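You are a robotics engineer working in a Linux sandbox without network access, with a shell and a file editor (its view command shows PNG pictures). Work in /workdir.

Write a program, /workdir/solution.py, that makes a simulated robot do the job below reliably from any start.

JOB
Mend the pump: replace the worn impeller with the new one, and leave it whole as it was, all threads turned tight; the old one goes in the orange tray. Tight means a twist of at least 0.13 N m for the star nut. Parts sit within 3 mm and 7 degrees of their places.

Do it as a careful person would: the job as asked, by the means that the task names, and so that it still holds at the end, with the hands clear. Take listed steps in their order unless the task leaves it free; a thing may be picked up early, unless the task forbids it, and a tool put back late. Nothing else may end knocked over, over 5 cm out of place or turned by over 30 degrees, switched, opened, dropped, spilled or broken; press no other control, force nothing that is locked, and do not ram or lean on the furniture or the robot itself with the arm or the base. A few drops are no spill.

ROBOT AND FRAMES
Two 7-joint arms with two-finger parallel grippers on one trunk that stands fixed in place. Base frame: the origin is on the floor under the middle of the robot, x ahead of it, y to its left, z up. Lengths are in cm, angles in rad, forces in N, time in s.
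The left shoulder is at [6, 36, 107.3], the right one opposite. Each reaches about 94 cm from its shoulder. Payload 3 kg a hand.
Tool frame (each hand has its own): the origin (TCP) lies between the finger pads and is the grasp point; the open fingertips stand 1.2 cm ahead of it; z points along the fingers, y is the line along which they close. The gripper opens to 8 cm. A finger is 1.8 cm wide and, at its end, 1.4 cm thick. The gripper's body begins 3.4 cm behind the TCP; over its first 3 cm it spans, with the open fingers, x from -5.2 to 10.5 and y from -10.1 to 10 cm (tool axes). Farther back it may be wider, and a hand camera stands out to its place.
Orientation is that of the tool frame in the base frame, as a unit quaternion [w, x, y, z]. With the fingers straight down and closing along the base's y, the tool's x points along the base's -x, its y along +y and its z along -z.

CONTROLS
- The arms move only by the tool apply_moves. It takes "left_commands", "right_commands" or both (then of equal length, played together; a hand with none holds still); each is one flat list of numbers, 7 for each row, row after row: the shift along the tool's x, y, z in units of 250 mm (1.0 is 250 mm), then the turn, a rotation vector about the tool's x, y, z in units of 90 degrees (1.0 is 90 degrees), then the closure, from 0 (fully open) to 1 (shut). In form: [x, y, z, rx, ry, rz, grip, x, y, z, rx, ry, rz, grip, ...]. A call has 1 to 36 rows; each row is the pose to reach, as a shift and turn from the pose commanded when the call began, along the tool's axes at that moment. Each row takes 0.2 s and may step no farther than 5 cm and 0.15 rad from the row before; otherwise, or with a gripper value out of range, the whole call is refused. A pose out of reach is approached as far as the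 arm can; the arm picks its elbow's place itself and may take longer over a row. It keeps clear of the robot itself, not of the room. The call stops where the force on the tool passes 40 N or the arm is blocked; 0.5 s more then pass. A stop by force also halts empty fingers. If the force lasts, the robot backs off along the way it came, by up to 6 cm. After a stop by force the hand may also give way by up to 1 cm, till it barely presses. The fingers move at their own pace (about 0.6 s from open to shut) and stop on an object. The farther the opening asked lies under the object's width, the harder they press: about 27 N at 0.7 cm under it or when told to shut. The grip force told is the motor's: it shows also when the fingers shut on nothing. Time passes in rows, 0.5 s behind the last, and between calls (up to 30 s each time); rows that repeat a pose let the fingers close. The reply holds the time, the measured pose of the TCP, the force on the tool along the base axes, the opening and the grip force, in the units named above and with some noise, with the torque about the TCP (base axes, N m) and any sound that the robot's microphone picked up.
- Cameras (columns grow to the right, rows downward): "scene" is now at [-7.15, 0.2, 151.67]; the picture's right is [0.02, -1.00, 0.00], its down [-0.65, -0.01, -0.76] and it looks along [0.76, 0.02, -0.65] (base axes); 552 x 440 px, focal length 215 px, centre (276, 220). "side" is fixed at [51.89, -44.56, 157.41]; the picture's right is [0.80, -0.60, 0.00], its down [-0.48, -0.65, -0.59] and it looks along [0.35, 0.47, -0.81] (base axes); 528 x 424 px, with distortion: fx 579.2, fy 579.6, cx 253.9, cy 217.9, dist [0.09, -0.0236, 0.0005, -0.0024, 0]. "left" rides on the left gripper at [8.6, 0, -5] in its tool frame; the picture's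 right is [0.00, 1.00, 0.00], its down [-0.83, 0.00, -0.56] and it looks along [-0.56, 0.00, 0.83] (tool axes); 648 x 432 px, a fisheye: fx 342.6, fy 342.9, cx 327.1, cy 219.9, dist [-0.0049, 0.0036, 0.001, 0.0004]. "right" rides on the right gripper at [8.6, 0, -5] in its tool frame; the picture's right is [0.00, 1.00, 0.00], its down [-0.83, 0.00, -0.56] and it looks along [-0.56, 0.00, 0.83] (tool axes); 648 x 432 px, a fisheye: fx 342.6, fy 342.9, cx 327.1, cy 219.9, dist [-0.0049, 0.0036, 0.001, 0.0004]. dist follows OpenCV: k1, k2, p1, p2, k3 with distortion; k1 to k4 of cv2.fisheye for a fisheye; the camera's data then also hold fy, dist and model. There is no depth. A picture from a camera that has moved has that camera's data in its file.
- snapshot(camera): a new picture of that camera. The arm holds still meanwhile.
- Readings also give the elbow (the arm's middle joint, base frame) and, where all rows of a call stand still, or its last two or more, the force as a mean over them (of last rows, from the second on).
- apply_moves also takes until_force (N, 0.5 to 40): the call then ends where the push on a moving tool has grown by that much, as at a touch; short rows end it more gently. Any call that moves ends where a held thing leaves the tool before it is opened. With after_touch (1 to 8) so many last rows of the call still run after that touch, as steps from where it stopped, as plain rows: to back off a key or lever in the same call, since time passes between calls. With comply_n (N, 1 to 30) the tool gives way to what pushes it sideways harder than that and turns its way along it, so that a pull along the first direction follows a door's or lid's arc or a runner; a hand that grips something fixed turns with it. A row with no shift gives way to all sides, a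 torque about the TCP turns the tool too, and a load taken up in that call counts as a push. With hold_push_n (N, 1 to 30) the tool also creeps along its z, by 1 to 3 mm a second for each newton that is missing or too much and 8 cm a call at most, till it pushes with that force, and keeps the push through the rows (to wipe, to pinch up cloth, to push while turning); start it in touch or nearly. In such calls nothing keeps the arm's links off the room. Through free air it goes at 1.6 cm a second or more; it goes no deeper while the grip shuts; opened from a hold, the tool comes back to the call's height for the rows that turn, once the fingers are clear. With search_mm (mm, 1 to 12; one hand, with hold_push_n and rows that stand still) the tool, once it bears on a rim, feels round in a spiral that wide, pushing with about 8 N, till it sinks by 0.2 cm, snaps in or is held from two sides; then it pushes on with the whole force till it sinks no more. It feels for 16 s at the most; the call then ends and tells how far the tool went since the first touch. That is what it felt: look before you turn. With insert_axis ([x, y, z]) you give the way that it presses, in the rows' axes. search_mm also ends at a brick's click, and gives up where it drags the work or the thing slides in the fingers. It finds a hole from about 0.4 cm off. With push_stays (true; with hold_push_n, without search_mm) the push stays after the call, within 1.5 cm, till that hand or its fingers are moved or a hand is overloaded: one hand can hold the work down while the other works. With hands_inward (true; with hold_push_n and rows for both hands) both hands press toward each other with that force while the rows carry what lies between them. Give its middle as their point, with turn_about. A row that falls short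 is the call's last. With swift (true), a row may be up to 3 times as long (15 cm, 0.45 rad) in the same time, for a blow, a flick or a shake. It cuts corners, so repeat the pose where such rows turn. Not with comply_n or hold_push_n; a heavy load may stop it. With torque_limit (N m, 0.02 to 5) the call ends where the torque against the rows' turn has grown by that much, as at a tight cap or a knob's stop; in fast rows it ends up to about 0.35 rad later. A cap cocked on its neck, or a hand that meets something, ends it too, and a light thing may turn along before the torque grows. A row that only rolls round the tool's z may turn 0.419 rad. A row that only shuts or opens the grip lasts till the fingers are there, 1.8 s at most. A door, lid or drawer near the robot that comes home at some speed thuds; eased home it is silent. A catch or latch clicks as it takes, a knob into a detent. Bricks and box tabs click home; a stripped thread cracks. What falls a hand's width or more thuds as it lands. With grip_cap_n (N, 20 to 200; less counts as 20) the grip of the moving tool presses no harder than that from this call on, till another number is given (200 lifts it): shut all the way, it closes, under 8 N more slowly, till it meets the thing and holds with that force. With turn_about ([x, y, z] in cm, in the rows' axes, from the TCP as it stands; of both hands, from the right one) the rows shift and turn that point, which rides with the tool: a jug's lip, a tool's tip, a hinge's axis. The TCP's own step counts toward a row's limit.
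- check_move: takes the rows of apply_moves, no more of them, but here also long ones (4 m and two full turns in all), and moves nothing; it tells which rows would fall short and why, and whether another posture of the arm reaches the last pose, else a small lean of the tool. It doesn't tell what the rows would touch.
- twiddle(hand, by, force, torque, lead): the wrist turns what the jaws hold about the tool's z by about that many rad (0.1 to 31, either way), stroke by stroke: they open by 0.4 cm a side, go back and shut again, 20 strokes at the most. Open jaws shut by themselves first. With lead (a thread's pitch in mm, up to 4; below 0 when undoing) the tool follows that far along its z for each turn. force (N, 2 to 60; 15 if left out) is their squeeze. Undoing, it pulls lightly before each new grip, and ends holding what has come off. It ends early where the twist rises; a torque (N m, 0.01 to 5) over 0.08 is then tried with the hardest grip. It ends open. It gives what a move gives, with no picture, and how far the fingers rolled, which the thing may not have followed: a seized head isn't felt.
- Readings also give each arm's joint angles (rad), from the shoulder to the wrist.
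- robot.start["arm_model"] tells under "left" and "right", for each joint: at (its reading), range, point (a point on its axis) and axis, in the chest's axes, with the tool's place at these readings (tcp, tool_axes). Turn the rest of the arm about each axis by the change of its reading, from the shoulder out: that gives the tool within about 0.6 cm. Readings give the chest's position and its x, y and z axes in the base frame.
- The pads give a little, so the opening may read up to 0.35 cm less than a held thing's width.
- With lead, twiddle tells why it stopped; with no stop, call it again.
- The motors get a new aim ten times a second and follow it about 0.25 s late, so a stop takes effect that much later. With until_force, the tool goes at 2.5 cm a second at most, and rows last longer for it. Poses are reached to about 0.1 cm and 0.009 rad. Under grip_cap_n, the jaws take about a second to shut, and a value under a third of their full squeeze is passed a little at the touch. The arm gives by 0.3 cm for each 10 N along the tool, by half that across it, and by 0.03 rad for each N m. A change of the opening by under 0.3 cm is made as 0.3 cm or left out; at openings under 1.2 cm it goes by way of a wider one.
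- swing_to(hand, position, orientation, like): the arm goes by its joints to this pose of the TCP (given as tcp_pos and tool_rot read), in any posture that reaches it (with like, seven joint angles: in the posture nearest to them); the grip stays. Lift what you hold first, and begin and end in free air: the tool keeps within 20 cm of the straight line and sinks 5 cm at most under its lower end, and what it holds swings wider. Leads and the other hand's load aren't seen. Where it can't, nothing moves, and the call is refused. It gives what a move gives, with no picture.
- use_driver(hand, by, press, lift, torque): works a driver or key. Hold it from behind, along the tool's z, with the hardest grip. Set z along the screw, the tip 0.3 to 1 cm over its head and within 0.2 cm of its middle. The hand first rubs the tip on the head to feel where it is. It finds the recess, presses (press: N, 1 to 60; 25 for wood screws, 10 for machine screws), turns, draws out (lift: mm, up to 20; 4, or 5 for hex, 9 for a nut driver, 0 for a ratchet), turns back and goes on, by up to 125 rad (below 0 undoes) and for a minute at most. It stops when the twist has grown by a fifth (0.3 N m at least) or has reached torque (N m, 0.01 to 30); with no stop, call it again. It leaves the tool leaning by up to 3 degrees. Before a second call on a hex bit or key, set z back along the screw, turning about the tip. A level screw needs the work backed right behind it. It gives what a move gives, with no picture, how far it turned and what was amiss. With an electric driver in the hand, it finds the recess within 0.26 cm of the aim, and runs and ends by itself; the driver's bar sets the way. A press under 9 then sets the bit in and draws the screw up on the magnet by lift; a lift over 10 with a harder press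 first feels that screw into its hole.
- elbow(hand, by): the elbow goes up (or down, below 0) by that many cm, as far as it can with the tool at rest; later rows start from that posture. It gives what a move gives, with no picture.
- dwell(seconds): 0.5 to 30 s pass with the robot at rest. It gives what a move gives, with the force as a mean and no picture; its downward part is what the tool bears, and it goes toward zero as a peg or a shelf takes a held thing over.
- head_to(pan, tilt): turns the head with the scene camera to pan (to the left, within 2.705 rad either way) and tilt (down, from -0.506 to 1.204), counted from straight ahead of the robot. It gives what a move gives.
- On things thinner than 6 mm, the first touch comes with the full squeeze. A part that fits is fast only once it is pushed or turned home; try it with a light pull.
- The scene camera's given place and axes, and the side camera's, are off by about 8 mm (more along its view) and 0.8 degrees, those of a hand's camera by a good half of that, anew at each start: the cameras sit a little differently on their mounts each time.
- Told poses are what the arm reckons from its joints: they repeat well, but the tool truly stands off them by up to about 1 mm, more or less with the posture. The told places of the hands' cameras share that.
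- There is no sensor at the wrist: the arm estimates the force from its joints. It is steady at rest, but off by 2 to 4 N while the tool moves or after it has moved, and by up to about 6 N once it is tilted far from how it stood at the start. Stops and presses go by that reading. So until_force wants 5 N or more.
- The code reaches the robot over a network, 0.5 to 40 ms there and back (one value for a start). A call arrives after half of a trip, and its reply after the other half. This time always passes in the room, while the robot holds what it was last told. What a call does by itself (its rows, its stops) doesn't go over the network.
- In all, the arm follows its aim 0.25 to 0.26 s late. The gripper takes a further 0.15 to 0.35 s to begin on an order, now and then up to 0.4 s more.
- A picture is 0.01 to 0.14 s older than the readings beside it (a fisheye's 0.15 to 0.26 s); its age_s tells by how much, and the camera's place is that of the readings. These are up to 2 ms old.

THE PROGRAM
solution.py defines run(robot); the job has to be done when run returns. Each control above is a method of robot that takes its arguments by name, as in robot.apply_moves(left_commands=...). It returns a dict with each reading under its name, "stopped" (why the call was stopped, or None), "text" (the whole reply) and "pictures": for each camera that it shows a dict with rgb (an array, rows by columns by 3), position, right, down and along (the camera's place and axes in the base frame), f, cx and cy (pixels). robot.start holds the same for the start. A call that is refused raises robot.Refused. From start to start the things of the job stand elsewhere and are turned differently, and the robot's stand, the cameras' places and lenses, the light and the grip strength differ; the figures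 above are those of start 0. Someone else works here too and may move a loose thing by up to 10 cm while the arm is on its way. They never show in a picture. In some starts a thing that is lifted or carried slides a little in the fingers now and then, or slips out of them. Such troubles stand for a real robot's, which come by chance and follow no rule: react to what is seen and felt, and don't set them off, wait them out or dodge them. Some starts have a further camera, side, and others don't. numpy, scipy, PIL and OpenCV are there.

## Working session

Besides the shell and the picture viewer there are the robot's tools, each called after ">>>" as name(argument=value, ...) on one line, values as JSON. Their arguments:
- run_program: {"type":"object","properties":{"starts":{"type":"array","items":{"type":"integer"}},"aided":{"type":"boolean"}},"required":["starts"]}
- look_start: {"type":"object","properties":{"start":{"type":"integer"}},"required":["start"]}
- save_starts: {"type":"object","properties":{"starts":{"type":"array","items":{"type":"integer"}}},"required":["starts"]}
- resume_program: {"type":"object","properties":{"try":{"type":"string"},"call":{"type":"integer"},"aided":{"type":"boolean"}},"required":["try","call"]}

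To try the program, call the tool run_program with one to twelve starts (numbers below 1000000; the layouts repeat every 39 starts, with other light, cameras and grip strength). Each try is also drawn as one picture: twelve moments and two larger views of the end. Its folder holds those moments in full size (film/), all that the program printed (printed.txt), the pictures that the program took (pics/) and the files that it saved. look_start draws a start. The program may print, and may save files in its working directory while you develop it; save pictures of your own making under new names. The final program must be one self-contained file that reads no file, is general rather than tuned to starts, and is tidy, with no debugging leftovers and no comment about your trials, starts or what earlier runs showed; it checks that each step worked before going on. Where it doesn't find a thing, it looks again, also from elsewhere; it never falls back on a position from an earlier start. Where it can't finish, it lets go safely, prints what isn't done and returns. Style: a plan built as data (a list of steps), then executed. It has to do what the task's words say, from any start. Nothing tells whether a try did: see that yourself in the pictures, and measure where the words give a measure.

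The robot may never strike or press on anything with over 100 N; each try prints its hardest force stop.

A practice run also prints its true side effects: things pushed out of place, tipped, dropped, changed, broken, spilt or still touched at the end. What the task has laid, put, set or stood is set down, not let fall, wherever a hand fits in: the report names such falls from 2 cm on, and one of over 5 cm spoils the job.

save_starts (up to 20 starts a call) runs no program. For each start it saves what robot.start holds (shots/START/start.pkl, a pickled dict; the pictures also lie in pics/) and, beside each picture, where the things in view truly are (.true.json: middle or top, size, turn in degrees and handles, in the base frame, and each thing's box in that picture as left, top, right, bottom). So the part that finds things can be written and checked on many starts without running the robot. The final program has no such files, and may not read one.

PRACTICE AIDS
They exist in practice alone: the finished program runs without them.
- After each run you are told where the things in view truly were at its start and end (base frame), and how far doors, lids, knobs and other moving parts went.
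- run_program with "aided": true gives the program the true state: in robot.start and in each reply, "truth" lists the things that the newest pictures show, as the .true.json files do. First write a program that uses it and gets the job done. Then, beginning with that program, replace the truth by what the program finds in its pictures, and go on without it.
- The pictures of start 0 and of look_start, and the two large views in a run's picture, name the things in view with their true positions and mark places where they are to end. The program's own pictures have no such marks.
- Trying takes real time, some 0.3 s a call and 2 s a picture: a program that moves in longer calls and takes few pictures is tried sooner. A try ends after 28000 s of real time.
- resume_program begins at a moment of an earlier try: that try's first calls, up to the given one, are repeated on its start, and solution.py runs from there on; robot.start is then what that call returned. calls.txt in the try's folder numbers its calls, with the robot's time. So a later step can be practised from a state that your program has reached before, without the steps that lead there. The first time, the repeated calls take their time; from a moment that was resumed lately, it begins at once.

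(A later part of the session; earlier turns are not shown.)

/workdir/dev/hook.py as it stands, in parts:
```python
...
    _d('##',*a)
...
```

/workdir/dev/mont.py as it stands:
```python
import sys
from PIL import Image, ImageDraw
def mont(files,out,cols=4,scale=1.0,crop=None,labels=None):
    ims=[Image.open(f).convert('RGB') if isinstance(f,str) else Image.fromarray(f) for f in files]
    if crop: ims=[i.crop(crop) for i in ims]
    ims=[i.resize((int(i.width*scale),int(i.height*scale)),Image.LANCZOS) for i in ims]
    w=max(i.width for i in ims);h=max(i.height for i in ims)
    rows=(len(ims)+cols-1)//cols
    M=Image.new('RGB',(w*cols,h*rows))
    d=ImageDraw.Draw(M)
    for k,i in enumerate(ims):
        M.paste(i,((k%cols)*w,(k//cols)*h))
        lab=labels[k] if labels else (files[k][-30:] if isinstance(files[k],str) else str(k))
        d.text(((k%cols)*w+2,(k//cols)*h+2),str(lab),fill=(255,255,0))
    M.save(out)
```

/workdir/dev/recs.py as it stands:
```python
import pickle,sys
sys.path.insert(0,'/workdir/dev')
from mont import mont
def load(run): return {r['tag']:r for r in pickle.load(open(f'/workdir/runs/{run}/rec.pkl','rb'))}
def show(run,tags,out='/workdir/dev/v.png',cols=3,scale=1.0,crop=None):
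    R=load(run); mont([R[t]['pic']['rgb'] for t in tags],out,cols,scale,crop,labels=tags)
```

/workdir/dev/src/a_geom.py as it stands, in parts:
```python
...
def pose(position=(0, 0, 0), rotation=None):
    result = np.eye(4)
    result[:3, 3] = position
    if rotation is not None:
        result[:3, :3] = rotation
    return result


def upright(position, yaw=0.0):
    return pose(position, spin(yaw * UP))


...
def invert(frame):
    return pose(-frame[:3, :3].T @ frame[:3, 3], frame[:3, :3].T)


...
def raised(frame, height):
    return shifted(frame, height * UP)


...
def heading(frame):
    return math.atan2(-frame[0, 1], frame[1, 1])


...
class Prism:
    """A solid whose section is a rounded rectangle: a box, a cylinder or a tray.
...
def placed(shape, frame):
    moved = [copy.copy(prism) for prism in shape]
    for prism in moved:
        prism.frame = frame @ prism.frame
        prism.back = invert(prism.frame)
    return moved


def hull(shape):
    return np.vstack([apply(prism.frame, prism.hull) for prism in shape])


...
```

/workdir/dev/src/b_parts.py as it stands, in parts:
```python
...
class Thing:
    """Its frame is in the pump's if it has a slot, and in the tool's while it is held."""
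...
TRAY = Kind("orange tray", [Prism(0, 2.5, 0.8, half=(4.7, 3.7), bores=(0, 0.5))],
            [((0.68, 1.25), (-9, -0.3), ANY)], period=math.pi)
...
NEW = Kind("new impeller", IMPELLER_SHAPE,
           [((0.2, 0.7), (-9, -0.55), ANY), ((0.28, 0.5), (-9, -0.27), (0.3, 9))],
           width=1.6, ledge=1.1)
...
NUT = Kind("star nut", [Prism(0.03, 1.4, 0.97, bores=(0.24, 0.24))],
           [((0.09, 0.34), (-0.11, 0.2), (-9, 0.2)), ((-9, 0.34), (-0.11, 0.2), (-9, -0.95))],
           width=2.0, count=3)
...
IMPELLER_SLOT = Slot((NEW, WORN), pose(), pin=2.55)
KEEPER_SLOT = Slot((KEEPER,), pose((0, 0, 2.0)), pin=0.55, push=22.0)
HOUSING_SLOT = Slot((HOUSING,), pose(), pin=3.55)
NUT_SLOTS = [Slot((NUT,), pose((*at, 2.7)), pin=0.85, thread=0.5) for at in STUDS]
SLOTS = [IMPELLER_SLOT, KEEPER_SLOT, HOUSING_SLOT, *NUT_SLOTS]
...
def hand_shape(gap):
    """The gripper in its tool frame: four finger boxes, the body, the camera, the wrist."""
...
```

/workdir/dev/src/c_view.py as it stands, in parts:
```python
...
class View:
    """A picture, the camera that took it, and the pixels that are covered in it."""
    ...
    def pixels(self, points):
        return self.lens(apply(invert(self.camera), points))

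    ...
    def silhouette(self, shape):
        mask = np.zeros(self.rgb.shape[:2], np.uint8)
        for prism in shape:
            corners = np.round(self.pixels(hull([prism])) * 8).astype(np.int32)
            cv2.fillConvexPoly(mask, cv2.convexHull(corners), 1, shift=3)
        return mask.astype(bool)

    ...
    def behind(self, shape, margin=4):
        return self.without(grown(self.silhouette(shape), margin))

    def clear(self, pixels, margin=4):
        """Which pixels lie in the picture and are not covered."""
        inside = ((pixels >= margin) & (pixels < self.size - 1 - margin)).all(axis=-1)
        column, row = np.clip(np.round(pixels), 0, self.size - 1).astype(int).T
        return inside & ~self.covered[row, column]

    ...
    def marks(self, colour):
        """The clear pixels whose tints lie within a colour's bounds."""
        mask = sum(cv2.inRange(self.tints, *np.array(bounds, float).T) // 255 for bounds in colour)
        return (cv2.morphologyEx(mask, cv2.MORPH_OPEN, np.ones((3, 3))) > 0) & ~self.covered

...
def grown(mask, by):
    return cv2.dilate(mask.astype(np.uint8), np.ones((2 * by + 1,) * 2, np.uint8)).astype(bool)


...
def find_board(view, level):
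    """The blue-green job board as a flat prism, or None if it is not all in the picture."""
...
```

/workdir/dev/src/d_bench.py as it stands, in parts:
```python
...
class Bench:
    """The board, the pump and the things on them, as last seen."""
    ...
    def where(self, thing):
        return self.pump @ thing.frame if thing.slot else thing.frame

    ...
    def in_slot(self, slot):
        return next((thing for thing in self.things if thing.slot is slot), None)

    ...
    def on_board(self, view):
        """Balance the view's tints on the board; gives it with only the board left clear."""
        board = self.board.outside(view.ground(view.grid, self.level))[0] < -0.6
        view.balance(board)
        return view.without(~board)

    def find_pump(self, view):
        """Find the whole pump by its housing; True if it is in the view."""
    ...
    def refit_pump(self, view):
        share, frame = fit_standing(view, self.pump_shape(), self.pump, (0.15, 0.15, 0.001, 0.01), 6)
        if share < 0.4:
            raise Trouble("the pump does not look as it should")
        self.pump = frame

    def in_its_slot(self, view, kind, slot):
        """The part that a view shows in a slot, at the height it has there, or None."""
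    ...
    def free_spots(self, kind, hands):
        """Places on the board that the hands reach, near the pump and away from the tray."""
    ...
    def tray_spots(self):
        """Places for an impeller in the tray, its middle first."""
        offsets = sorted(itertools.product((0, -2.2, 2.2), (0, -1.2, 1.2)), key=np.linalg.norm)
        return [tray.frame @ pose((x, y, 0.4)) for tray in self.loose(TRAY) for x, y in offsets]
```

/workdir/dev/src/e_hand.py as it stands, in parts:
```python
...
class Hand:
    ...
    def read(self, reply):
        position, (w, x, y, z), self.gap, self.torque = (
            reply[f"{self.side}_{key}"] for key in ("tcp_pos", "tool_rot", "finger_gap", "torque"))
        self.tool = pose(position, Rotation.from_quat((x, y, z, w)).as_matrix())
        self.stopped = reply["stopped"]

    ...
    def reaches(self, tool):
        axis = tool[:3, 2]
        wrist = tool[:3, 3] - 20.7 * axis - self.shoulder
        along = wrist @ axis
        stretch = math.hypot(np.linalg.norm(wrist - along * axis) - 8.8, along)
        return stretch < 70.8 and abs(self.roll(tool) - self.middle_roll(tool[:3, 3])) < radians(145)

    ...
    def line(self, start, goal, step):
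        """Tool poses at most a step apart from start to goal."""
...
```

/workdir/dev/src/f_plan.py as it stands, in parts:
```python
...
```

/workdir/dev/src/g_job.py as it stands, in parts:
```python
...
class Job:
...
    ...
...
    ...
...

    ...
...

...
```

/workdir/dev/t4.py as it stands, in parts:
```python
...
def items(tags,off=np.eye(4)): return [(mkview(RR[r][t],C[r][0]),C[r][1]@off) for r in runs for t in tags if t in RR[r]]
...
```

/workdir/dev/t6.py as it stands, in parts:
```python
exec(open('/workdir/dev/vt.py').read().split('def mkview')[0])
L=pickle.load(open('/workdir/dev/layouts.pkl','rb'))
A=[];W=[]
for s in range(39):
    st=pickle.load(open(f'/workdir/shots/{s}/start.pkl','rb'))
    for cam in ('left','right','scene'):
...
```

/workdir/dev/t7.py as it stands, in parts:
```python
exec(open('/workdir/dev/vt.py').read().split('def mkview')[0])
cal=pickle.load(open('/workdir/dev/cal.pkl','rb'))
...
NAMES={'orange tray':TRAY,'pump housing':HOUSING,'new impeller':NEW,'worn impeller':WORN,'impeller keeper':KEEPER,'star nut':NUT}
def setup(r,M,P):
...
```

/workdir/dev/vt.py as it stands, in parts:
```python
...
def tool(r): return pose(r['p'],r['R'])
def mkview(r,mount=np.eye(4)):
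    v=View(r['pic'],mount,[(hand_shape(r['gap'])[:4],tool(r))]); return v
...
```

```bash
        commands = {f"{self.side}_commands": np.ravel(numbers).tolist()}
        self.read(self.robot.apply_moves(**commands, **options))
        self.opening = rows[-1][1]
        if self.load and not self.holds(self.load.kind):
            name, self.load = self.load.kind.name, None
            raise Trouble(f"the {name} has slipped out of the fingers")
        return not self.stopped

    def follow(self, path, **options):
        """Go through tool poses; False if it was stopped."""
        return all(self.play([(invert(self.tool) @ tool, self.opening) for tool in path[at:at + 20]],
                             **options) for at in range(0, len(path), 20))

    def move(self, *goals):
        """Go through free air by straight lines, and come to rest."""
        step = 2.0 if self.load else 4.0
        path = sum((self.line(*leg, step) for leg in zip((self.tool, *goals), goals)), [])
        if not self.follow(path + [goals[-1]] * 2):
            raise Trouble(f"the {self.side} hand was stopped: {self.stopped}")
        if np.linalg.norm(self.tool[:3, 3] - goals[-1][:3, 3]) > 0.6:
            raise Trouble(f"the {self.side} hand fell short")

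    def feel(self, goal, step, force=6):
        """Go straight toward a pose until something resists; gives the way that is left."""
        self.follow(self.line(self.tool, goal, step), until_force=force)
        return np.linalg.norm(goal[:3, 3] - self.tool[:3, 3])

    def jaws(self, opening):
        self.play([(np.eye(4), opening)])

    def turn(self, angle, count):
        """Steps that turn the tool about the upright line through its TCP."""
        axis = UP @ self.tool[:3, :3]
        return [pose(rotation=spin(axis * angle * part / count)) for part in range(count + 1)]

    def twist(self):
        """The torque on the resting tool about the upright."""
        self.read(self.robot.dwell(seconds=0.5))
        return self.torque[2]

    def look(self):
        picture = self.robot.snapshot(camera=self.side)["pictures"][self.side]
        fingers = placed(hand_shape(round(self.gap, 1))[:4], self.tool)
        return View(picture, self.mount).behind(fingers, 5)


EOF
cat > dev/src/f_plan.py <<'EOF'
# -------------------------------------------------- choosing poses and routes

HOVER = 4.0
PLAY = 0.9
STROKE_OPENING = 2.45
YAWS = np.radians(np.arange(-180, 180, 10))
PITCHES = np.radians((0, 11, -11, 22, -22, 27, -33, -44))


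def ranked(bench, hand, tools, kind, but=None):
    """Those of the tool poses that the hand can take, the roomiest and nearest first."""
    points, shape = bench.obstacles(but), hand_shape(kind.width + PLAY)
    tools = [tool for tool in tools if hand.reaches(tool) and hand.reaches(raised(tool, HOVER))]
    rooms = [bench.room(placed(shape, tool), points, 0.15) for tool in tools]
    merits = [(min(room, 1.5) - 0.3 * abs(hand.roll(tool) - hand.roll(hand.tool)), tool)
              for room, tool in zip(rooms, tools) if room > 0.25]
    return [tool for _, tool in sorted(merits, key=lambda pair: -pair[0])]


def placing(bench, hand, load, targets, but=None):
    """The best tool pose that stands a held part on the first target where it can, or None."""
    for target in targets:
        turns = [0] if load.kind.period else YAWS - heading(target @ invert(load.frame))
        tools = [turned(target, turn) @ invert(load.frame) for turn in turns]
        for tool in ranked(bench, hand, tools, load.kind, but):
            return tool
    return None


def picking(bench, hand, thing, targets):
    """The least leaning grasp that sees a thing and can take it to a target, or None."""
    kind, frame = thing.kind, bench.where(thing)
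    others = placed(bench.pump_shape(but=thing), bench.pump)
    top = apply(frame, [(0, 0, kind.ledge + 1)])
    for pitch in PITCHES:
        tools = ranked(bench, hand, [grasp(kind, frame, yaw, pitch) for yaw in YAWS], kind, thing)
        tools = [tool for tool in tools
                 if not hidden(others, top, apply(raised(tool, HOVER), hand.eye))[0]]
        for tool in tools if kind.period else tools[:1]:
            if placing(bench, hand, Thing(kind, invert(tool) @ frame), targets, thing) is not None:
                return tool
    return None


def stroke(bench, hand, nut, way):
    """The first tool pose and the angle of a wide stroke on a nut; way is 1 to undo it."""
    frame = raised(bench.pump @ nut.slot.seat, 0.15)
    points, shape = bench.obstacles(nut), hand_shape(STROKE_OPENING)
    notch = radians(6)
    yaws = (round(hand.middle_roll(frame[:3, 3]) / notch) + np.arange(-24, 25)) * notch
    strokes = []
    for pitch in PITCHES[:6]:
        tools = [grasp(NUT, frame, yaw, pitch) for yaw in yaws[::way]]
        free = [hand.reaches(tool) and bench.room(placed(shape, tool), points, 0.15) > 0.2
                for tool in tools]
        for first, tool in enumerate(tools):
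            notches = len(list(itertools.takewhile(bool, free[first:first + 17]))) - 1
            merit = notches - 4 * abs(pitch) - 0.2 * abs(hand.roll(tool) - hand.roll(hand.tool))
            strokes.append((merit, notches, tool))
        if max(notches for _, notches, _ in strokes) >= 14:
            break
    _, notches, tool = max(strokes, key=lambda found: found[0])
    if notches < 7:
        raise Trouble("there is no room to turn the nut")
    return tool, way * notches * notch


def route(bench, hand, goal):
    """The two poses between which the hand crosses, as low as is safe, to a goal."""
    points, shape = bench.obstacles(), hand.shape()
    lowest = bench.level + (0 if hand.load else 7)
    for height in np.arange(lowest, bench.level + 32, 1.0):
        start, end = (raised(tool, max(height - tool[2, 3], 0)) for tool in (hand.tool, goal))
        if all(bench.room(placed(shape, tool), points, 0.7) > 0.7
               for tool in [start, end] + hand.line(start, end, 1.5)):
            return start, end
    raise Trouble("there is no way past the things on the board")


EOF
cat > dev/src/g_job.py <<'EOF'
# ------------------------------------------------------------------ the work

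TIGHT = 0.2


class Job:
    """The steps of the job. Each looks at how things stand, so that it can be repeated."""

    def __init__(self, robot):
        self.robot = robot
        self.bench = Bench()
        self.hands = self.left, self.right = Hand(robot, "left"), Hand(robot, "right")

    # Getting about and looking.

    def travel(self, hand, goal, opening=None):
        start, end = route(self.bench, hand, goal)
        if opening is None or abs(opening - hand.opening) < 0.1:
            hand.move(start, end, goal)
            return
        if start[2, 3] > hand.tool[2, 3] + 0.1:
            hand.move(start)
        hand.opening = opening
        hand.move(end, goal)
        hand.jaws(opening)

    def use(self, hand):
        """Get the other hand out of the way, and this one's camera ready."""
        for other in self.hands:
            if other is not hand and apart(other.tool, other.rest) > 2:
                self.travel(other, raised(other.tool, max(self.bench.level + 16 - other.tool[2, 3], 0)))
                self.travel(other, other.rest)
        if not hand.calibrated:
            self.calibrate(hand)

    def look(self, hand):
        """Take a picture and note what it shows of the loose things and of the hand's load."""
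        view = hand.look()
        if hand.load:
            self.measure_load(hand, view)
            view = view.behind(placed(hand.load.kind.shape, hand.tool @ hand.load.frame), 8)
        self.bench.update(view, hand.load and hand.load.kind)
        return view

    def measure_load(self, hand, view):
        load = hand.load

        def moved(x):
            return pose(x[:3], spin(x[3:])) @ load.frame

        x, (share,) = fit([Sighting(view, load.kind.shape)],
                          lambda x: [invert(view.camera) @ hand.tool @ moved(x)],
                          (0.15, 0.05, 0.03, 0.003, 0.01, 0.03), slide=14)
        hand.firm = hand.firm and share > 0.3 and abs(x[0]) < 0.2
        if hand.firm:
            load.frame = moved(x)

    def approach(self, hand, choose, height, seen=lambda view: None, opening=None):
        """Hover over the tool pose that choose gives, until a look from there bears it out."""
        tool = choose()
        for _ in range(4):
            if tool is None:
                raise Trouble("the hand has no way to get there")
            self.travel(hand, raised(tool, height), opening)
            seen(self.look(hand))
            tool, before = choose(), tool
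            if tool is not None and apart(tool, before) < 0.7 and np.allclose(
                    tool[:3, :3], before[:3, :3], atol=0.25):
                hand.move(raised(tool, height))
                return tool
        raise Trouble("things keep changing")

    def overview(self, hand, offset=(0, 0), yaw=0.0, height=31):
        return hand.within_reach(downward(
            apply(self.bench.board.frame, (offset[0] - 2.5, offset[1], height)), yaw))

    def round_the_pump(self, hand):
        """Tool poses that show the pump from three sides."""
        above = self.bench.pump[:3, 3] + 9.3 * UP
        middle = hand.middle_roll(above)
        return [hand.within_reach(downward(above, middle + hand.outward * radians(turn))
                                  @ pose((0, aside, 0)))
                for turn, aside in ((95, -2.5), (-5, 3.5), (-105, -2.5))]

    # Finding things.

    def find_board(self):
        views = [View(self.robot.start["pictures"][name]) for name in ("left", "right", "scene")]
        pans = [0.0, 0.5, -0.5]
        while views or pans:
            if not views:
                self.robot.head_to(pan=pans.pop(0), tilt=0.7)
                views = [View(self.robot.snapshot(camera="scene")["pictures"]["scene"])]
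            self.bench.board = find_board(views.pop(0), self.bench.level)
            if self.bench.board:
                self.right.move(self.right.rest)
                return
        raise Trouble("the job board is not to be seen")

    def find_pump(self):
        bench, hand = self.bench, self.left
        for offset in ((0, 0), (-4, 10), (-4, -10)):
            hand.move(self.overview(hand, offset))
            view = hand.look()
            bench.board = find_board(view, bench.level) or bench.board
            if bench.find_pump(copy.copy(view)):
                bench.update(view)
                return
        bench.pump = None
        raise Trouble("the pump is not to be seen")

    def touch_board(self):
        """Feel the board's height with the shut fingers."""
        bench, hand = self.bench, self.left
        tool = self.approach(hand, lambda: placing(
            bench, hand, Thing(KEEPER, invert(grasp(KEEPER, pose(), 0, 0))),
            bench.free_spots(KEEPER, [hand])), 6, opening=0)
        if hand.feel(raised(tool, -5), 0.4) < 0.3:
            raise Trouble("the fingers do not meet the board")
        touch = hand.tool
        hand.move(raised(touch, 0.6))
        if hand.feel(raised(touch, -0.8), 0.1) < 0.3:
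            raise Trouble("the fingers do not meet the board again")
        rise = hand.tool[2, 3] - 1.2 - bench.level
        bench.level += rise
        bench.pump = raised(bench.pump, rise)
        for thing in bench.things:
            thing.frame = raised(thing.frame, 0 if thing.slot else rise)

    def calibrate(self, hand):
        """Find how the hand's camera sits on its mount, and with the first hand the pump's pose."""
        bench, sightings = self.bench, []
        for tool in self.round_the_pump(hand)[::-1] + [self.overview(hand)]:
            self.travel(hand, tool, opening=8)
            sightings.append(Sighting(hand.look(), bench.pump_shape()))
        mount, pump = np.eye(4), bench.pump
        unsure = 0.03 if self.left.calibrated else 1.0
        spread = [0.4] * 3 + [0.01] * 3 + [unsure, unsure, 0.05 * unsure] + [0.03] * 3 * len(sightings)

        def moved(x):
            return nudged(mount, x[:6]), turned(shifted(pump, (x[6], x[7], 0)), x[8])

        def frames(x):
            camera, frame = moved(x)
            return [invert(sighting.view.told @ camera) @ shifted(frame, slack)
                    for sighting, slack in zip(sightings, x[9:].reshape(-1, 3))]

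        for slide in (35, 8):
            x, shares = fit(sightings, frames, spread, slide)
            mount, pump = moved(x)
        if np.mean(shares) < 0.52:
            raise Trouble("the pictures of the pump do not agree")
        hand.mount, hand.calibrated, bench.pump = mount, True, pump

    def take_stock(self):
        """Look from one place after another until every thing is accounted for."""
        bench, hand = self.bench, self.left
        self.use(hand)
        lookouts = [self.overview(hand), *self.round_the_pump(hand)]
        lookouts += [self.overview(hand, (x, y), radians(yaw), 18)
                     for x, y, yaw in ((2, 18, 0), (8, 8, -150), (8, -8, -150), (2, -16, 0))]
        for tool in lookouts:
            self.travel(hand, tool, opening=8)
            view = self.look(hand)
            for slot, kind in itertools.product(SLOTS, bench.missing()):
                if kind in slot.kinds and kind in bench.missing() and not bench.in_slot(slot) \
                        and tool[2, 3] < bench.level + 15:
                    bench.things += filter(None, [bench.in_its_slot(view, kind, slot)])
            if not bench.missing():
                return
        raise Trouble(f"the {bench.missing()[0].name} is not to be seen")

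    def find(self, kind):
        """The loose thing of a kind that is nearest to the pump."""
        if not self.bench.loose(kind):
            raise Trouble(f"the {kind.name} is not on the board")
        return min(self.bench.loose(kind), key=lambda thing: apart(thing.frame, self.bench.pump))

    # Handling parts.

    def pick(self, hand, thing, targets):
        """Grasp a thing in a way that suits the targets, and lift it clear."""
        bench, kind = self.bench, thing.kind
        self.use(hand)
        tool = self.approach(hand, lambda: picking(bench, hand, thing, targets), HOVER,
                             lambda view: bench.locate(view, thing), kind.width + PLAY)
        if hand.feel(tool, 0.5, force=8) > 0.25:
            raise Trouble(f"the fingers met something above the {kind.name}")
        hand.move(tool)
        hand.jaws(0)
        if not hand.holds(kind):
            raise Trouble(f"the fingers missed the {kind.name}")
        frame = invert(hand.tool) @ bench.where(thing)
        frame[1, 3] = 0
        if thing.slot and hand.feel(raised(hand.tool, thing.slot.pin + 0.8), 0.3, force=14) > 0.4:
            raise Trouble(f"the {kind.name} does not come off")
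        bench.things.remove(thing)
        hand.load, hand.firm = Thing(kind, frame), True
        hand.move(raised(hand.tool, 0 if thing.slot else 1.5))

    def fetch(self, thing, targets):
        """Pick a thing up with a hand that can take it to a target, by way of the other if need be."""
        bench = self.bench
        for handed_on in (False, True):
            for hand in self.hands:
                if picking(bench, hand, thing, targets) is not None:
                    self.pick(hand, thing, targets)
                    return hand
            spots = bench.free_spots(thing.kind, self.hands)
            able = [hand for hand in self.hands if picking(bench, hand, thing, spots) is not None]
            if handed_on or not able:
                raise Trouble(f"neither hand can take the {thing.kind.name} there")
            self.pick(able[0], thing, spots)
            thing = self.set_down(able[0], lambda: bench.free_spots(thing.kind, self.hands))

    def let_go(self, hand, thing):
        """Open the fingers round what they hold, which is now this thing, and look at it."""
        hand.load = None
        self.bench.things.append(thing)
        hand.jaws(thing.kind.width + PLAY)
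        hand.move(raised(hand.tool, HOVER))
        self.bench.locate(self.look(hand), thing)
        return thing

    def set_down(self, hand, spots, seen=lambda view: None):
        """Stand the hand's load on the best of the places that spots gives."""
        bench, load = self.bench, hand.load
        over_rim = 3.5 if seen.__name__ != "<lambda>" else 2.0
        tool = self.approach(hand, lambda: placing(bench, hand, load, spots()), over_rim, seen)
        if hand.feel(raised(tool, 0.5), 0.5) < 0.15:
            hand.feel(raised(tool, -1), 0.15)
        if abs(hand.tool[2, 3] - tool[2, 3]) > 0.9:
            raise Trouble(f"the {load.kind.name} does not come to stand")
        frame = hand.tool @ load.frame
        return self.let_go(hand, Thing(load.kind, upright((*frame[:2, 3], bench.floor(frame)),
                                                         heading(frame))))

    def park(self, hand):
        kind = hand.load.kind
        self.set_down(hand, lambda: self.bench.free_spots(kind, [hand]))

    def insert(self, hand, slot):
        """Slide the hand's load onto its shaft or studs."""
        bench, load = self.bench, hand.load
        for _ in range(3):
            tool = self.approach(hand, lambda: placing(bench, hand, load, [bench.pump @ slot.seat]),
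                                 slot.pin + 1, bench.refit_pump)
            if not hand.firm:
                raise Trouble(f"the {load.kind.name} has slid in the fingers")
            home = raised(tool, slot.thread)
            hand.feel(raised(home, -0.4), 0.2)
            if hand.tool[2, 3] > home[2, 3] + 0.12:
                hand.play([(np.eye(4), 0)] * 2, hold_push_n=slot.push, search_mm=4,
                          insert_axis=(-UP @ hand.tool[:3, :3]).tolist())
            if hand.tool[2, 3] < home[2, 3] + 0.22:
                return self.let_go(hand, Thing(load.kind, raised(slot.seat, slot.thread), slot))
        raise Trouble(f"the {load.kind.name} does not go on")

    def reach_nut(self, nut, way):
        """Bring the open fingers round a nut on its stud; gives that pose and the stroke."""
        bench, hand = self.bench, self.left
        self.use(hand)
        self.approach(hand, lambda: stroke(bench, hand, nut, way)[0], HOVER,
                      lambda view: bench.locate(view, nut), NUT.width + PLAY)
        tool, angle = stroke(bench, hand, nut, way)
        hand.jaws(STROKE_OPENING)
        hand.move(raised(tool, 2.5))
        if hand.feel(tool, 0.4, force=8) > 0.25:
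            raise Trouble("the fingers met something above the nut")
        return tool, angle

    def spin_nut(self, tool, angle, turns, **options):
        """Turn the nut between the fingers stroke by stroke; False if that was stopped."""
        hand = self.left
        for _ in range(math.ceil(turns * math.tau / abs(3 * angle))):
            hand.move(tool)
            steps = hand.turn(angle, 4)
            rows = [(step, 1.2) for step in steps] + [(step, STROKE_OPENING) for step in steps[::-1]]
            if not hand.play(rows * 3, swift=True, **options):
                hand.jaws(STROKE_OPENING)
                return False
        return True

    # The steps.

    def unscrew(self, nut):
        tool, angle = self.reach_nut(nut, 1)
        on_thread = nut.frame[2, 3] - nut.slot.seat[2, 3] < nut.slot.thread / 2
        turns = nut.slot.thread / THREAD_PITCH + 0.6 if on_thread else 2
        if not self.spin_nut(tool, angle, turns):
            raise Trouble(f"the nut does not turn: {self.left.stopped}")
        nut.frame = raised(nut.slot.seat, nut.slot.thread)

    def take_off(self, slot):
        thing = self.bench.in_slot(slot)
        if thing:
            if slot.thread:
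                self.unscrew(thing)
            self.park(self.fetch(thing, self.bench.free_spots(thing.kind, [self.left])))

    def discard(self):
        bench = self.bench
        worn = next((thing for thing in bench.things if thing.kind is WORN), None) or self.find(WORN)
        tray = self.find(TRAY)
        if worn.slot or bench.floor(worn.frame) == bench.level:
            def see_tray(view):
                bench.locate(view, tray)

            worn = self.set_down(self.fetch(worn, bench.tray_spots()), bench.tray_spots, see_tray)
        if bench.floor(worn.frame) == bench.level:
            raise Trouble("the worn impeller is not in the tray")

    def put_on(self, slot):
        bench = self.bench

        def is_on(thing):
            return thing and thing.frame[2, 3] - slot.seat[2, 3] < slot.thread + 0.25

        thing = bench.in_slot(slot)
        if not is_on(thing):
            thing = thing or self.find(slot.kinds[0])
            if not is_on(self.insert(self.fetch(thing, [bench.pump @ slot.seat]), slot)):
                raise Trouble(f"the {thing.kind.name} is not home")

    def screw_on(self, slot):
        """Put a nut on its stud and run it down until it bears on the housing."""
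        self.put_on(slot)
        nut = self.bench.in_slot(slot)
        tool, angle = self.reach_nut(nut, -1)
        if self.spin_nut(tool, angle, slot.thread / THREAD_PITCH + 4, torque_limit=0.3):
            raise Trouble("the nut does not come to bear")
        nut.frame = slot.seat
        self.left.move(raised(self.left.tool, HOVER))
        self.bench.locate(self.look(self.left), nut)
        if nut.frame[2, 3] - slot.seat[2, 3] > slot.thread / 2:
            raise Trouble("the nut has not gone down")

    def tighten(self, slot):
        """Turn a nut by short strokes until it holds the twist that makes it tight."""
        hand = self.left
        if not self.bench.in_slot(slot):
            self.screw_on(slot)
        tool, angle = self.reach_nut(self.bench.in_slot(slot), -1)
        for attempt in range(8):
            hand.move(turned(tool, angle * (0.1 + 0.15 * (attempt % 3))))
            hand.jaws(0)
            hand.play([(step, 0) for step in hand.turn(radians(-20), 8)[1:]])
            held = hand.twist()
            hand.jaws(STROKE_OPENING)
            twist = held - hand.twist()
            if twist >= TIGHT:
                print(f"  it holds a twist of {twist:.2f} N m")
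                return
            if twist < TIGHT / 4:
                self.spin_nut(tool, angle, 0.5, torque_limit=0.3)
        raise Trouble("the nut does not come tight")

    def check(self):
        """See that the housing and the nuts sit home, and the worn impeller is in the tray."""
        bench, hand = self.bench, self.left
        self.take_stock()
        self.discard()
        self.use(hand)
        self.travel(hand, self.round_the_pump(hand)[0], opening=8)
        view = self.look(hand)
        for slot in (HOUSING_SLOT, *NUT_SLOTS):
            thing = bench.in_slot(slot)
            if not thing:
                raise Trouble(f"the {slot.kinds[0].name} is not on the pump")
            bench.locate(view, thing)

    def free_hands(self):
        """Open fingers that squeeze something in place, and set down what is carried."""
        for hand in self.hands:
            if hand.load:
                self.park(hand)
            elif hand.gap > hand.opening + 0.3:
                hand.jaws(hand.gap + 0.5)

    def recover(self):
        self.free_hands()
        if self.left.calibrated:
            self.take_stock()

    def withdraw(self):
        self.free_hands()
        for hand in self.hands:
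            if self.bench.pump is not None:
                self.travel(hand, raised(hand.tool, max(self.bench.level + 16 - hand.tool[2, 3], 0)))
            hand.move(hand.rest)


# ------------------------------------------------------------------ the plan

ATTEMPTS = 5
NUTS = list(enumerate(NUT_SLOTS, 1))
PLAN = [
    ("find the job board", Job.find_board),
    ("find the pump", Job.find_pump),
    ("feel the board's height", Job.touch_board),
    ("find the loose things", Job.take_stock),
    *[(f"take off star nut {number}", Job.take_off, slot) for number, slot in NUTS],
    ("take off the housing", Job.take_off, HOUSING_SLOT),
    ("pull off the keeper", Job.take_off, KEEPER_SLOT),
    ("put the worn impeller in the tray", Job.discard),
    ("put on the new impeller", Job.put_on, IMPELLER_SLOT),
    ("press on the keeper", Job.put_on, KEEPER_SLOT),
    ("put on the housing", Job.put_on, HOUSING_SLOT),
    *[(f"screw on star nut {number}", Job.screw_on, slot) for number, slot in NUTS],
    *[(f"tighten star nut {number}", Job.tighten, slot) for number, slot in NUTS],
    ("check the work", Job.check),
]


def attempt(robot, action, *arguments):
    """Run an action; True if it went without trouble."""
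    try:
        action(*arguments)
        return True
    except (Trouble, robot.Refused) as trouble:
        print(f"  trouble: {trouble}")
        return False


def run(robot):
    job = Job(robot)
    for index, (title, step, *arguments) in enumerate(PLAN):
        print(title)
        for _ in range(ATTEMPTS):
            if attempt(robot, step, job, *arguments):
                break
            attempt(robot, job.recover)
        else:
            print("Not done:", "; ".join(title for title, *_ in PLAN[index:]))
            break
    attempt(robot, job.withdraw)
EOF
sed -i 's/        self.load = None$/        self.load, self.firm = None, True/' dev/src/e_hand.py; grep -n "self.load, self.firm" dev/src/e_hand.py
cat > dev/hook.py <<'EOF'


# ======================================================================= DEV HOOK
import pickle as _pk, time as _tm, traceback as _tb, builtins as _bi, sys as _sy
cv2.setNumThreads(1)
_LOG=[]; _NOW=[0.0]; _PIC=[0]; _TRUTH=[[]]; _T0=_tm.time()
_dbg=open('debug.txt','w')
def _d(*a): _bi.print('%7.1f'%_NOW[0],*a,file=_dbg); _dbg.flush()
def print(*a):
    _d('##',*a)
    if a[0].startswith(('  trouble','Not done')): _bi.print('%.0f'%_NOW[0],_STEP[0],*a)
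    elif not a[0].startswith(' '): _STEP[0]=a[0]
_STEP=['']
def _r(x,n=2): return np.round(np.asarray(x,float),n).tolist()
class _Spy:
    def __init__(s,robot): s._r=robot; s.start=robot.start; s.Refused=robot.Refused
    def __getattr__(s,name):
        f=getattr(s._r,name)
        def g(**kw):
            r=f(**kw); e=dict(name=name,truth=r.get('truth'),t=r.get('time_s',_NOW[0]),step=_STEP[0]); _NOW[0]=e['t']
            if r.get('truth'): _TRUTH[0]=r['truth']
            for k in r:
                if k.endswith(('tcp_pos','tool_rot','finger_gap','_force','torque','angles')): e[k]=r[k]
            if name=='snapshot':
                e['pic']=dict(r['pictures'][kw['camera']]); _d('pic',len(_LOG)+1)
                e['pic']['rgb']=cv2.imencode('.png',e['pic']['rgb'])[1]; e['state']=_state()
            if name=='apply_moves':
                h='left' if 'left_commands' in kw else 'right'; R=Rotation.from_quat(np.roll(r[h+'_tool_rot'],-1)).as_matrix()
                heard=[l for l in r['text'].split('\n') if l.startswith('heard')]
                _d('  %d %s n%d'%(len(_LOG)+1,h[0],len(kw[h+'_commands'])//7),_r(r[h+'_tcp_pos']),'yaw %.0f lean %.0f'%(math.degrees(heading(R)),math.degrees(math.acos(min(1,-R[2,2])))),'gap',r[h+'_finger_gap'],'F',_r(r[h+'_force'],1),{k:v for k,v in kw.items() if not k.endswith(('commands','axis'))} or '',r['stopped'] or '',*heard)
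                e['stopped']=r['stopped']; e['heard']=heard
            _LOG.append(e); return r
        return g
_JOB=[None]
def _state():
    j=_JOB[0]; b=j.bench
    th=lambda t: t and (t.kind.name,t.frame.copy(),SLOTS.index(t.slot) if t.slot else None)
    return dict(level=b.level,pump=b.pump,board=b.board and (b.board.frame,b.board.half),things=[th(t) for t in b.things],
                hands=[dict(tool=h.tool,gap=h.gap,opening=h.opening,mount=h.mount,cal=h.calibrated,load=th(h.load),firm=h.firm) for h in j.hands])
_init=Job.__init__
def _ji(self,robot): _init(self,robot); _JOB[0]=self
Job.__init__=_ji
_fit=fit
def fit(sightings,frames,spread,slide=0):
    x,sh=_fit(sightings,frames,spread,slide)
    f=_sy._getframe(1); who=f.f_code.co_name
    if who=='fit_standing': who=f.f_back.f_code.co_name
    _d('    fit',who,_r(x[:9],3),_r(sh)); return x,sh
_upd=Bench.update; _LAST=['']
def _u(self,*a,**k):
    _upd(self,*a,**k); s=' '.join('%s(%.0f,%.0f)'%(t.kind.name[:4],*t.frame[:2,3]) for t in self.things if not t.slot)
    if s!=_LAST[0]: _d('    things',s)
    _LAST[0]=s
Bench.update=_u
_run=run
def run(robot):
    try: _run(_Spy(robot))
    except Exception: _bi.print(_tb.format_exc()[-900:]); _d(_tb.format_exc())
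    finally:
        _pk.dump(dict(log=_LOG,start={k:v for k,v in robot.start.items() if k!='pictures'},state=_state()),open('log.pkl','wb'))
        _bi.print('end t=%.0f real=%.0f cpu=%.0f'%(_NOW[0],_tm.time()-_T0,_tm.process_time()))
EOF
cat > dev/build.sh <<'EOF'
#!/bin/bash
cd /workdir; cat dev/src/*.py > solution.py; [ "$1" = clean ] || cat dev/hook.py >> solution.py; [ -n "$2" ] && cat $2 >> solution.py; python3 -m py_compile solution.py && wc -l solution.py
EOF
chmod +x dev/build.sh; dev/build.sh; python3 -m pyflakes solution.py 2>&1 | head
```

```text
17:        self.load, self.firm = None, True
1414 solution.py
python3.13: No module named pyflakes
```

```bash
cd /workdir; python3 - <<'EOF'
s=open('/workdir/dev/src/g_job.py').read()
s=s.replace('''        over_rim = 3.5 if seen.__name__ != "<lambda>" else 2.0
        tool = self.approach(hand, lambda: placing(bench, hand, load, spots()), over_rim, seen)
''','''        tool = self.approach(hand, lambda: placing(bench, hand, load, spots()), 3, seen)
''')
open('/workdir/dev/src/g_job.py','w').write(s)
EOF
cat > dev/t10.py <<'EOF'
exec(open('/workdir/dev/vt.py').read().split('def mkview')[0])
L=pickle.load(open('/workdir/dev/layouts.pkl','rb'))
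class Fake:
    def __init__(s,st): s.start=st
def desc(t): 
    if t is None: return 'NONE'
    p=-math.degrees(math.asin(t[2,0])); return '%.0f/%.0f'%(math.degrees(heading(t)),p)
for s in map(int,sys.argv[1:]) if sys.argv[1:] else range(39):
    t0=time.time()
    st=pickle.load(open(f'/workdir/shots/{s}/start.pkl','rb')); j=Job(Fake(st)); b=j.bench; h=j.left; l=L[s]
    b.level=75.1; b.pump=pose((*l['c'],79.7)); b.board=Prism(-1,0,half=(14.7,32.7),frame=pose((l['c'][0]-2.5,l['c'][1],75.1)))
    b.things=[Thing(sl.kinds[-1],sl.seat,sl) for sl in SLOTS]+[Thing(NEW,pose((*l['new'],75.1))),Thing(TRAY,upright((*l['tray'],75.1),radians(l['tyaw'])))]
    out=[]; h.tool=j.overview(h); j.right.tool=j.right.rest
    def go(h,t):
        a,e=route(b,h,t); bad=sum(not h.reaches(q) for q in h.line(a,e,2)); h.tool=t
        if bad: out.append('UNREACH%d'%bad)
    def carry(th,targets,slot=None):
        for hh in j.hands:
            t=picking(b,hh,th,targets)
            if t is not None: break
        else: out.append('RELAY'); b.things.remove(th); return
        go(hh,raised(t,4)); ld=Thing(th.kind,invert(t)@b.where(th)); b.things.remove(th); hh.load=ld; hh.tool=raised(t,th.slot.pin+.8 if th.slot else 1.5)
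        p=placing(b,hh,ld,targets); go(hh,raised(p,slot.pin+1 if slot else 3)); hh.load=None; hh.tool=raised(p,4)
        b.things.append(Thing(th.kind,slot.seat,slot) if slot else Thing(th.kind,p@ld.frame)); out.append(('R' if hh is j.right else '')+desc(t)+'>'+desc(p).split('/')[0])
    for sl in NUT_SLOTS:
        t,a=stroke(b,h,b.in_slot(sl),1); out.append('[%s %.0f]'%(desc(t),math.degrees(a))); go(h,raised(t,4)); carry(b.in_slot(sl),b.free_spots(NUT,[h]))
    for sl in (HOUSING_SLOT,KEEPER_SLOT): carry(b.in_slot(sl),b.free_spots(b.in_slot(sl).kind,[h]))
    sp=[(t.frame[:2,3]-l['c']).round().astype(int).tolist() for t in b.things[-5:]]
    out.append('T'); carry(b.in_slot(IMPELLER_SLOT),b.tray_spots()); out.append('|')
    for sl in SLOTS: carry(j.find(sl.kinds[0]),[b.pump@sl.seat],sl)
    print(s,' '.join(out),'%.0fs'%(time.time()-t0))
    if s<3: print(sp)
EOF
timeout 570 python3 dev/t10.py 0 1 2 3 5 12 17 18 21 23 25 26 33
```

```text
Traceback (most recent call last):
  File "/workdir/dev/t10.py", line 30, in <module>
    for sl in SLOTS: carry(j.find(sl.kinds[0]),[b.pump@sl.seat],sl)
                           ~~~~~~^^^^^^^^^^^^^
  File "main", line 1093, in find
Trouble: the housing is not on the board
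```

```bash
cd /workdir; cat > dev/t11.py <<'EOF'
exec(open('/workdir/dev/t7.py').read().split("if __name__")[0])
_fit=fit; SH=[]
def fit(*a,**k):
    x,s=_fit(*a,**k); SH.append(s[0]); return x,s
for run in cal:
    R=load(run); M,P=cal[run]; r=R['over']; b=Bench(); v=View(r['pic']).behind(placed(hand_shape(8)[:4],tool(r)),5)
    b.board=find_board(v,75); SH.clear(); t0=time.time(); ok=b.find_pump(v)
    print(run,'board',(b.board.frame[:2,3]-P[:2,3]).round(1),b.board.half.round(1),round(heading(b.board.frame),3),ok,(b.pump[:2,3]-P[:2,3]).round(2),round(heading(b.pump),3),np.round(SH,2),'%.1fs'%(time.time()-t0))
def slotset(b,r):
    b.things=[]
    for t in r['truth']:
        k=NAMES.get(t['name'])
        if k is None or t['foot_top_z'][0]<78: continue
        for sl in SLOTS:
            f=b.pump@sl.seat
            if k in sl.kinds and np.linalg.norm(np.array(t['centre'][:2])-f[:2,3])<0.9 and t['foot_top_z'][0]<f[2,3]+0.7: b.things.append(Thing(k,raised(sl.seat,t['foot_top_z'][0]-f[2,3]),sl))
for run in ['012_start1','012_start2','012_start3','012_start15','012_start18','013_start1','014_start1']:
    R=load(run); M,P=cal.get(run,cal['012_start1']); out=[]
    for tag,r in R.items():
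        sl={'nut0 above':[3,4,5],'nut1 above':[3,4],'nut2 above':[4,5],'y30':[2,3,4,5],'no nuts':[2,3,5],'open0':[0,1,2],'no keeper':[0,1],'bare0':[0,1],'new on':[0],'keeper on':[1],'housing on':[2,3],'nut0 done':[3,4],'nut1 done':[4,5],'nut2 done':[5]}.get(tag)
        if not sl: continue
        b,_,held,loose=setup(r,M,P); slotset(b,r)
        v=View(r['pic'],M).behind(placed(hand_shape(round(r['gap'],1))[:4],tool(r)),5); b.on_board(v)
        try: b.refit_pump(v)
        except Trouble: pass
        s='%s P%.2f(%.0f,%.0f)'%(tag,SH[-1],*(100*(b.pump[:2,3]-P[:2,3])))
        for i in sl:
            t=b.in_slot(SLOTS[i]); k=t.kind if t else SLOTS[i].kinds[0]; SH.clear()
            g=b.in_its_slot(v,k,SLOTS[i])
            s+=' %d:%s'%(i,('ok-' if not g else 'FALSE') if not t else 'MISS%s'%np.round(SH,2) if not g else '%.0f/%.2f'%(100*(g.frame[2,3]-t.frame[2,3]),SH[0]))
        out.append(s)
    print(run,' | '.join(out))
EOF
python3 dev/t11.py
```

```text
011_start3 board [-2.7 -0.2] [14.5 32.4] 0.001 True [-0.04 -0.17] 0.0 [0.79 0.58 0.54 0.63 0.63] 2.7s
011_start5 board [-2.1  0.1] [15.2 33.6] 0.002 True [ 0.57 -0.06] 0.01 [0.47 0.37 0.37 0.39 0.39] 3.0s
011_start17 board [-2.3 -0.4] [14.8 32.8] 0.0 True [ 0.26 -0.2 ] 0.004 [0.79 0.55 0.55 0.62 0.66] 3.5s
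011_start38 board [-2.4  0.1] [14.9 33.3] 0.008 True [0.41 0.06] 0.007 [0.75 0.49 0.53 0.57 0.6 ] 3.4s
012_start1 board [-2.1  0.1] [14.7 32.6] -0.011 True [ 0.47 -0.22] -0.006 [0.84 0.55 0.54 0.65 0.65] 3.4s
012_start2 board [-1.8 -1.1] [15.1 33.4] 0.008 True [ 0.74 -0.68] 0.007 [0.7  0.51 0.49 0.58 0.54] 2.5s
012_start3 board [-2.8 -0.3] [14.5 32.2] -0.003 True [-0.16 -0.17] 0.002 [0.8  0.54 0.54 0.6  0.62] 2.5s
012_start5 board [-2.3  0.1] [15.1 33.5] -0.0 True [ 0.41 -0.05] 0.002 [0.56 0.43 0.44 0.48 0.49] 2.3s
012_start15 board [-2.4 -0.7] [14.6 32.5] -0.002 True [ 0.21 -0.77] 0.001 [0.8  0.53 0.48 0.63 0.63] 2.6s
012_start18 board [-2.2  0.1] [14.8 32.7] -0.003 True [ 0.4  -0.08] 0.0 [0.85 0.57 0.56 0.66 0.69] 2.3s
012_start1 y30 P0.70(-3,0) 2:-4/0.65 3:7/0.68 4:0/0.65 5:MISS[] | nut0 above P0.73(-0,-1) 3:MISS[] 4:MISS[] 5:7/0.49 | nut1 above P0.73(-4,1) 3:ok- 4:-1/0.65 | nut2 above P0.85(1,4) 4:ok- 5:2/0.68 | no nuts P0.73(13,5) 2:4/0.81 3:ok- 5:ok- | open0 P0.77(14,-0) 0:-1/0.63 1:0/0.95 2:ok- | no keeper P0.78(15,-3) 0:5/0.79 1:ok- | bare0 P0.76(10,-10) 0:ok- 1:ok-
012_start2 y30 P0.70(-7,-2) 2:-9/0.66 3:5/0.60 4:-2/0.63 5:-9/0.65 | nut0 above P0.73(-8,1) 3:MISS[] 4:MISS[] 5:7/0.38 | nut1 above P0.75(-3,-3) 3:ok- 4:-0/0.57 | nut2 above P0.52(-7,8) 4:ok- 5:MISS[] | no nuts P0.72(2,-12) 2:-3/0.81 3:ok- 5:ok- | open0 P0.77(14,1) 0:0/0.69 1:1/0.97 2:ok- | no keeper P0.77(9,-9) 0:-2/0.79 1:ok- | bare0 P0.77(9,-12) 0:ok- 1:ok-
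012_start3 y30 P0.74(-2,1) 2:-1/0.66 3:7/0.64 4:1/0.66 5:MISS[] | nut0 above P0.68(4,-4) 3:MISS[] 4:MISS[] 5:MISS[] | nut1 above P0.75(-4,-1) 3:ok- 4:-2/0.66 | nut2 above P0.47(-4,22) 4:ok- 5:MISS[] | no nuts P0.74(7,7) 2:1/0.81 3:ok- 5:ok- | open0 P0.75(12,2) 0:1/0.63 1:-2/0.96 2:ok- | no keeper P0.79(13,-1) 0:1/0.81 1:ok- | bare0 P0.74(5,-6) 0:ok- 1:ok-
012_start15 y30 P0.68(-1,1) 2:-3/0.64 3:7/0.70 4:2/0.61 5:-6/0.70 | nut0 above P0.70(-1,3) 3:MISS[] 4:MISS[] 5:5/0.41 | nut1 above P0.69(-4,3) 3:ok- 4:-1/0.59 | nut2 above P0.81(-5,4) 4:ok- 5:-1/0.69 | no nuts P0.69(3,-2) 2:3/0.78 3:ok- 5:ok- | open0 P0.71(8,4) 0:1/0.59 1:-2/0.98 2:ok- | no keeper P0.71(10,2) 0:3/0.74 1:ok- | bare0 P0.71(6,-4) 0:ok- 1:ok-
012_start18 y30 P0.70(-3,-1) 2:-6/0.64 3:6/0.57 4:-1/0.70 5:-4/0.76 | nut0 above P0.69(5,1) 3:MISS[] 4:MISS[] 5:-2/0.54 | nut1 above P0.75(-3,4) 3:ok- 4:-1/0.61 | nut2 above P0.55(-1,19) 4:ok- 5:MISS[] | no nuts P0.63(13,7) 2:14/0.80 3:ok- 5:ok- | open0 P0.77(11,8) 0:5/0.60 1:-0/0.96 2:ok- | no keeper P0.77(2,5) 0:1/0.79 1:ok- | bare0 P0.73(11,5) 0:ok- 1:ok-
013_start1 new on P0.70(15,-1) 0:13/0.82 | keeper on P0.76(1,1) 1:-4/0.95 | housing on P0.75(-8,3) 2:-1/0.84 3:ok-
014_start1 housing on P0.76(-3,4) 2:-3/0.81 3:ok- | nut0 above P0.94(7,8) 3:ok- 4:ok- 5:ok- | nut0 done P0.61(11,20) 3:MISS[] 4:ok- | nut1 above P0.90(1,7) 3:MISS[] 4:ok- | nut1 done P0.76(10,-1) 4:-0/0.63 5:ok- | nut2 above P0.00(0,0) 4:MISS[] 5:ok- | nut2 done P0.37(0,0) 5:MISS[0.27]
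```

```bash
cd /workdir; cat > dev/t12.py <<'EOF'
exec(open('/workdir/dev/t7.py').read().split("if __name__")[0])
for run in ['012_start1','012_start2','012_start3','012_start15']:
    R=load(run); print(run,cal[run][1][:2,3].round(2),[(t,[x['centre'][:2] for x in R[t]['truth'] if x['name'] in('drain pump motor','pump housing','impeller keeper')]) for t in ('y30','no nuts','open0')])
ims=[];labs=[]
for run,tag,i in [('012_start1','nut0 above',3),('012_start1','nut0 above',4),('012_start3','nut0 above',3),('012_start3','nut2 above',5),('012_start2','nut2 above',5),('012_start18','nut2 above',5),('014_start1','nut0 done',3),('014_start1','nut2 done',5)]:
    r=load(run)[tag]; M,P=cal.get(run,cal['012_start1']); b,_,held,loose=setup(r,M,P)
    v=View(r['pic'],M).behind(placed(hand_shape(round(r['gap'],1))[:4],tool(r)),5); b.on_board(v)
    sh=placed(NUT.shape,P@SLOTS[i].seat); px=v.pixels(hull(sh)); c=px.mean(0); h=60
    m=v.marks(NUT.colour); s=v.silhouette(sh)
    im=(np.clip(v.rgb/255,0,1)**0.7*255).astype('uint8')
    M2=np.array([[80/h,0,80-80/h*c[0]],[0,80/h,80-80/h*c[1]]])
    a=cv2.warpAffine(im,M2,(160,160),flags=cv2.INTER_CUBIC)
    mm=cv2.warpAffine(np.dstack([m,s,v.covered]).astype('uint8')*255,M2,(160,160),flags=cv2.INTER_NEAREST)
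    t=v.tints[~grown(~s,3)&~m&~v.covered]
    print(run,tag,i,len(t),np.percentile(t,[5,25,50,75,95],axis=0).T.round(2).tolist() if len(t) else '')
    ims.append(np.hstack([a,mm])); labs.append('%s %s'%(run[4:],tag))
mont(ims,'dev/v.png',4,labels=labs)
EOF
python3 dev/t12.py
```

```text
012_start1 [76.91 15.99] [('y30', [[76.5, 16.0], [77.0, 16.0], [77.1, 16.0]]), ('no nuts', [[76.6, 16.0], [77.1, 16.0], [77.1, 16.0]]), ('open0', [[77.5, 37.0], [77.1, 16.0], [77.1, 16.0]])]
012_start2 [77.05 11.11] [('y30', [[76.5, 11.0], [77.0, 11.0], [77.1, 11.0]]), ('no nuts', [[76.5, 10.9], [77.0, 11.0], [77.1, 11.0]]), ('open0', [[77.5, 31.9], [77.0, 11.0], [77.1, 11.0]])]
012_start3 [82.02 10.94] [('y30', [[81.5, 11.0], [82.0, 11.0], [82.1, 11.0]]), ('no nuts', [[81.5, 11.0], [82.0, 11.0], [82.1, 11.0]]), ('open0', [[82.6, 32.1], [82.0, 11.0], [82.1, 11.0]])]
012_start15 [77.03 15.97] [('y30', [[76.5, 16.0], [77.0, 16.0], [77.1, 16.0]]), ('no nuts', [[76.5, 15.9], [77.0, 16.0], [77.1, 16.0]]), ('open0', [[77.5, 37.1], [77.0, 16.0], [77.1, 16.0]])]
012_start1 nut0 above 3 1991 [[0.22, 0.23, 0.24, 0.29, 0.38], [-0.18, -0.14, -0.03, -0.01, -0.01], [-1.2, -1.09, 0.27, 0.4, 0.52]]
012_start1 nut0 above 4 635 [[0.2, 0.24, 0.26, 0.27, 0.29], [-0.18, -0.15, -0.14, -0.13, -0.11], [-1.25, -0.92, -0.79, -0.69, -0.64]]
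012_start3 nut0 above 3 2091 [[0.22, 0.23, 0.24, 0.34, 0.41], [-0.19, -0.16, -0.02, -0.02, -0.01], [-1.21, -1.09, 0.25, 0.32, 0.36]]
012_start3 nut2 above 5 1041 [[0.21, 0.27, 0.33, 0.36, 0.4], [-0.3, -0.23, -0.17, -0.14, -0.11], [-1.18, -0.9, -0.43, -0.1, 0.31]]
012_start2 nut2 above 5 464 [[0.26, 0.29, 0.32, 0.37, 0.39], [-0.29, -0.24, -0.15, -0.13, -0.11], [-1.05, -0.56, -0.18, 0.11, 0.21]]
012_start18 nut2 above 5 568 [[0.26, 0.28, 0.29, 0.33, 0.7], [-0.31, -0.17, -0.14, -0.13, -0.11], [-1.02, -0.69, -0.46, -0.14, 0.19]]
014_start1 nut0 done 3 1542 [[0.05, 0.24, 0.25, 0.27, 0.35], [-0.15, -0.12, -0.03, -0.02, -0.01], [-0.98, -0.79, 0.24, 0.29, 0.33]]
014_start1 nut2 done 5 503 [[0.26, 0.32, 0.36, 0.38, 0.39], [-0.32, -0.29, -0.25, -0.13, -0.1], [-0.83, -0.42, -0.18, -0.11, -0.02]]
```

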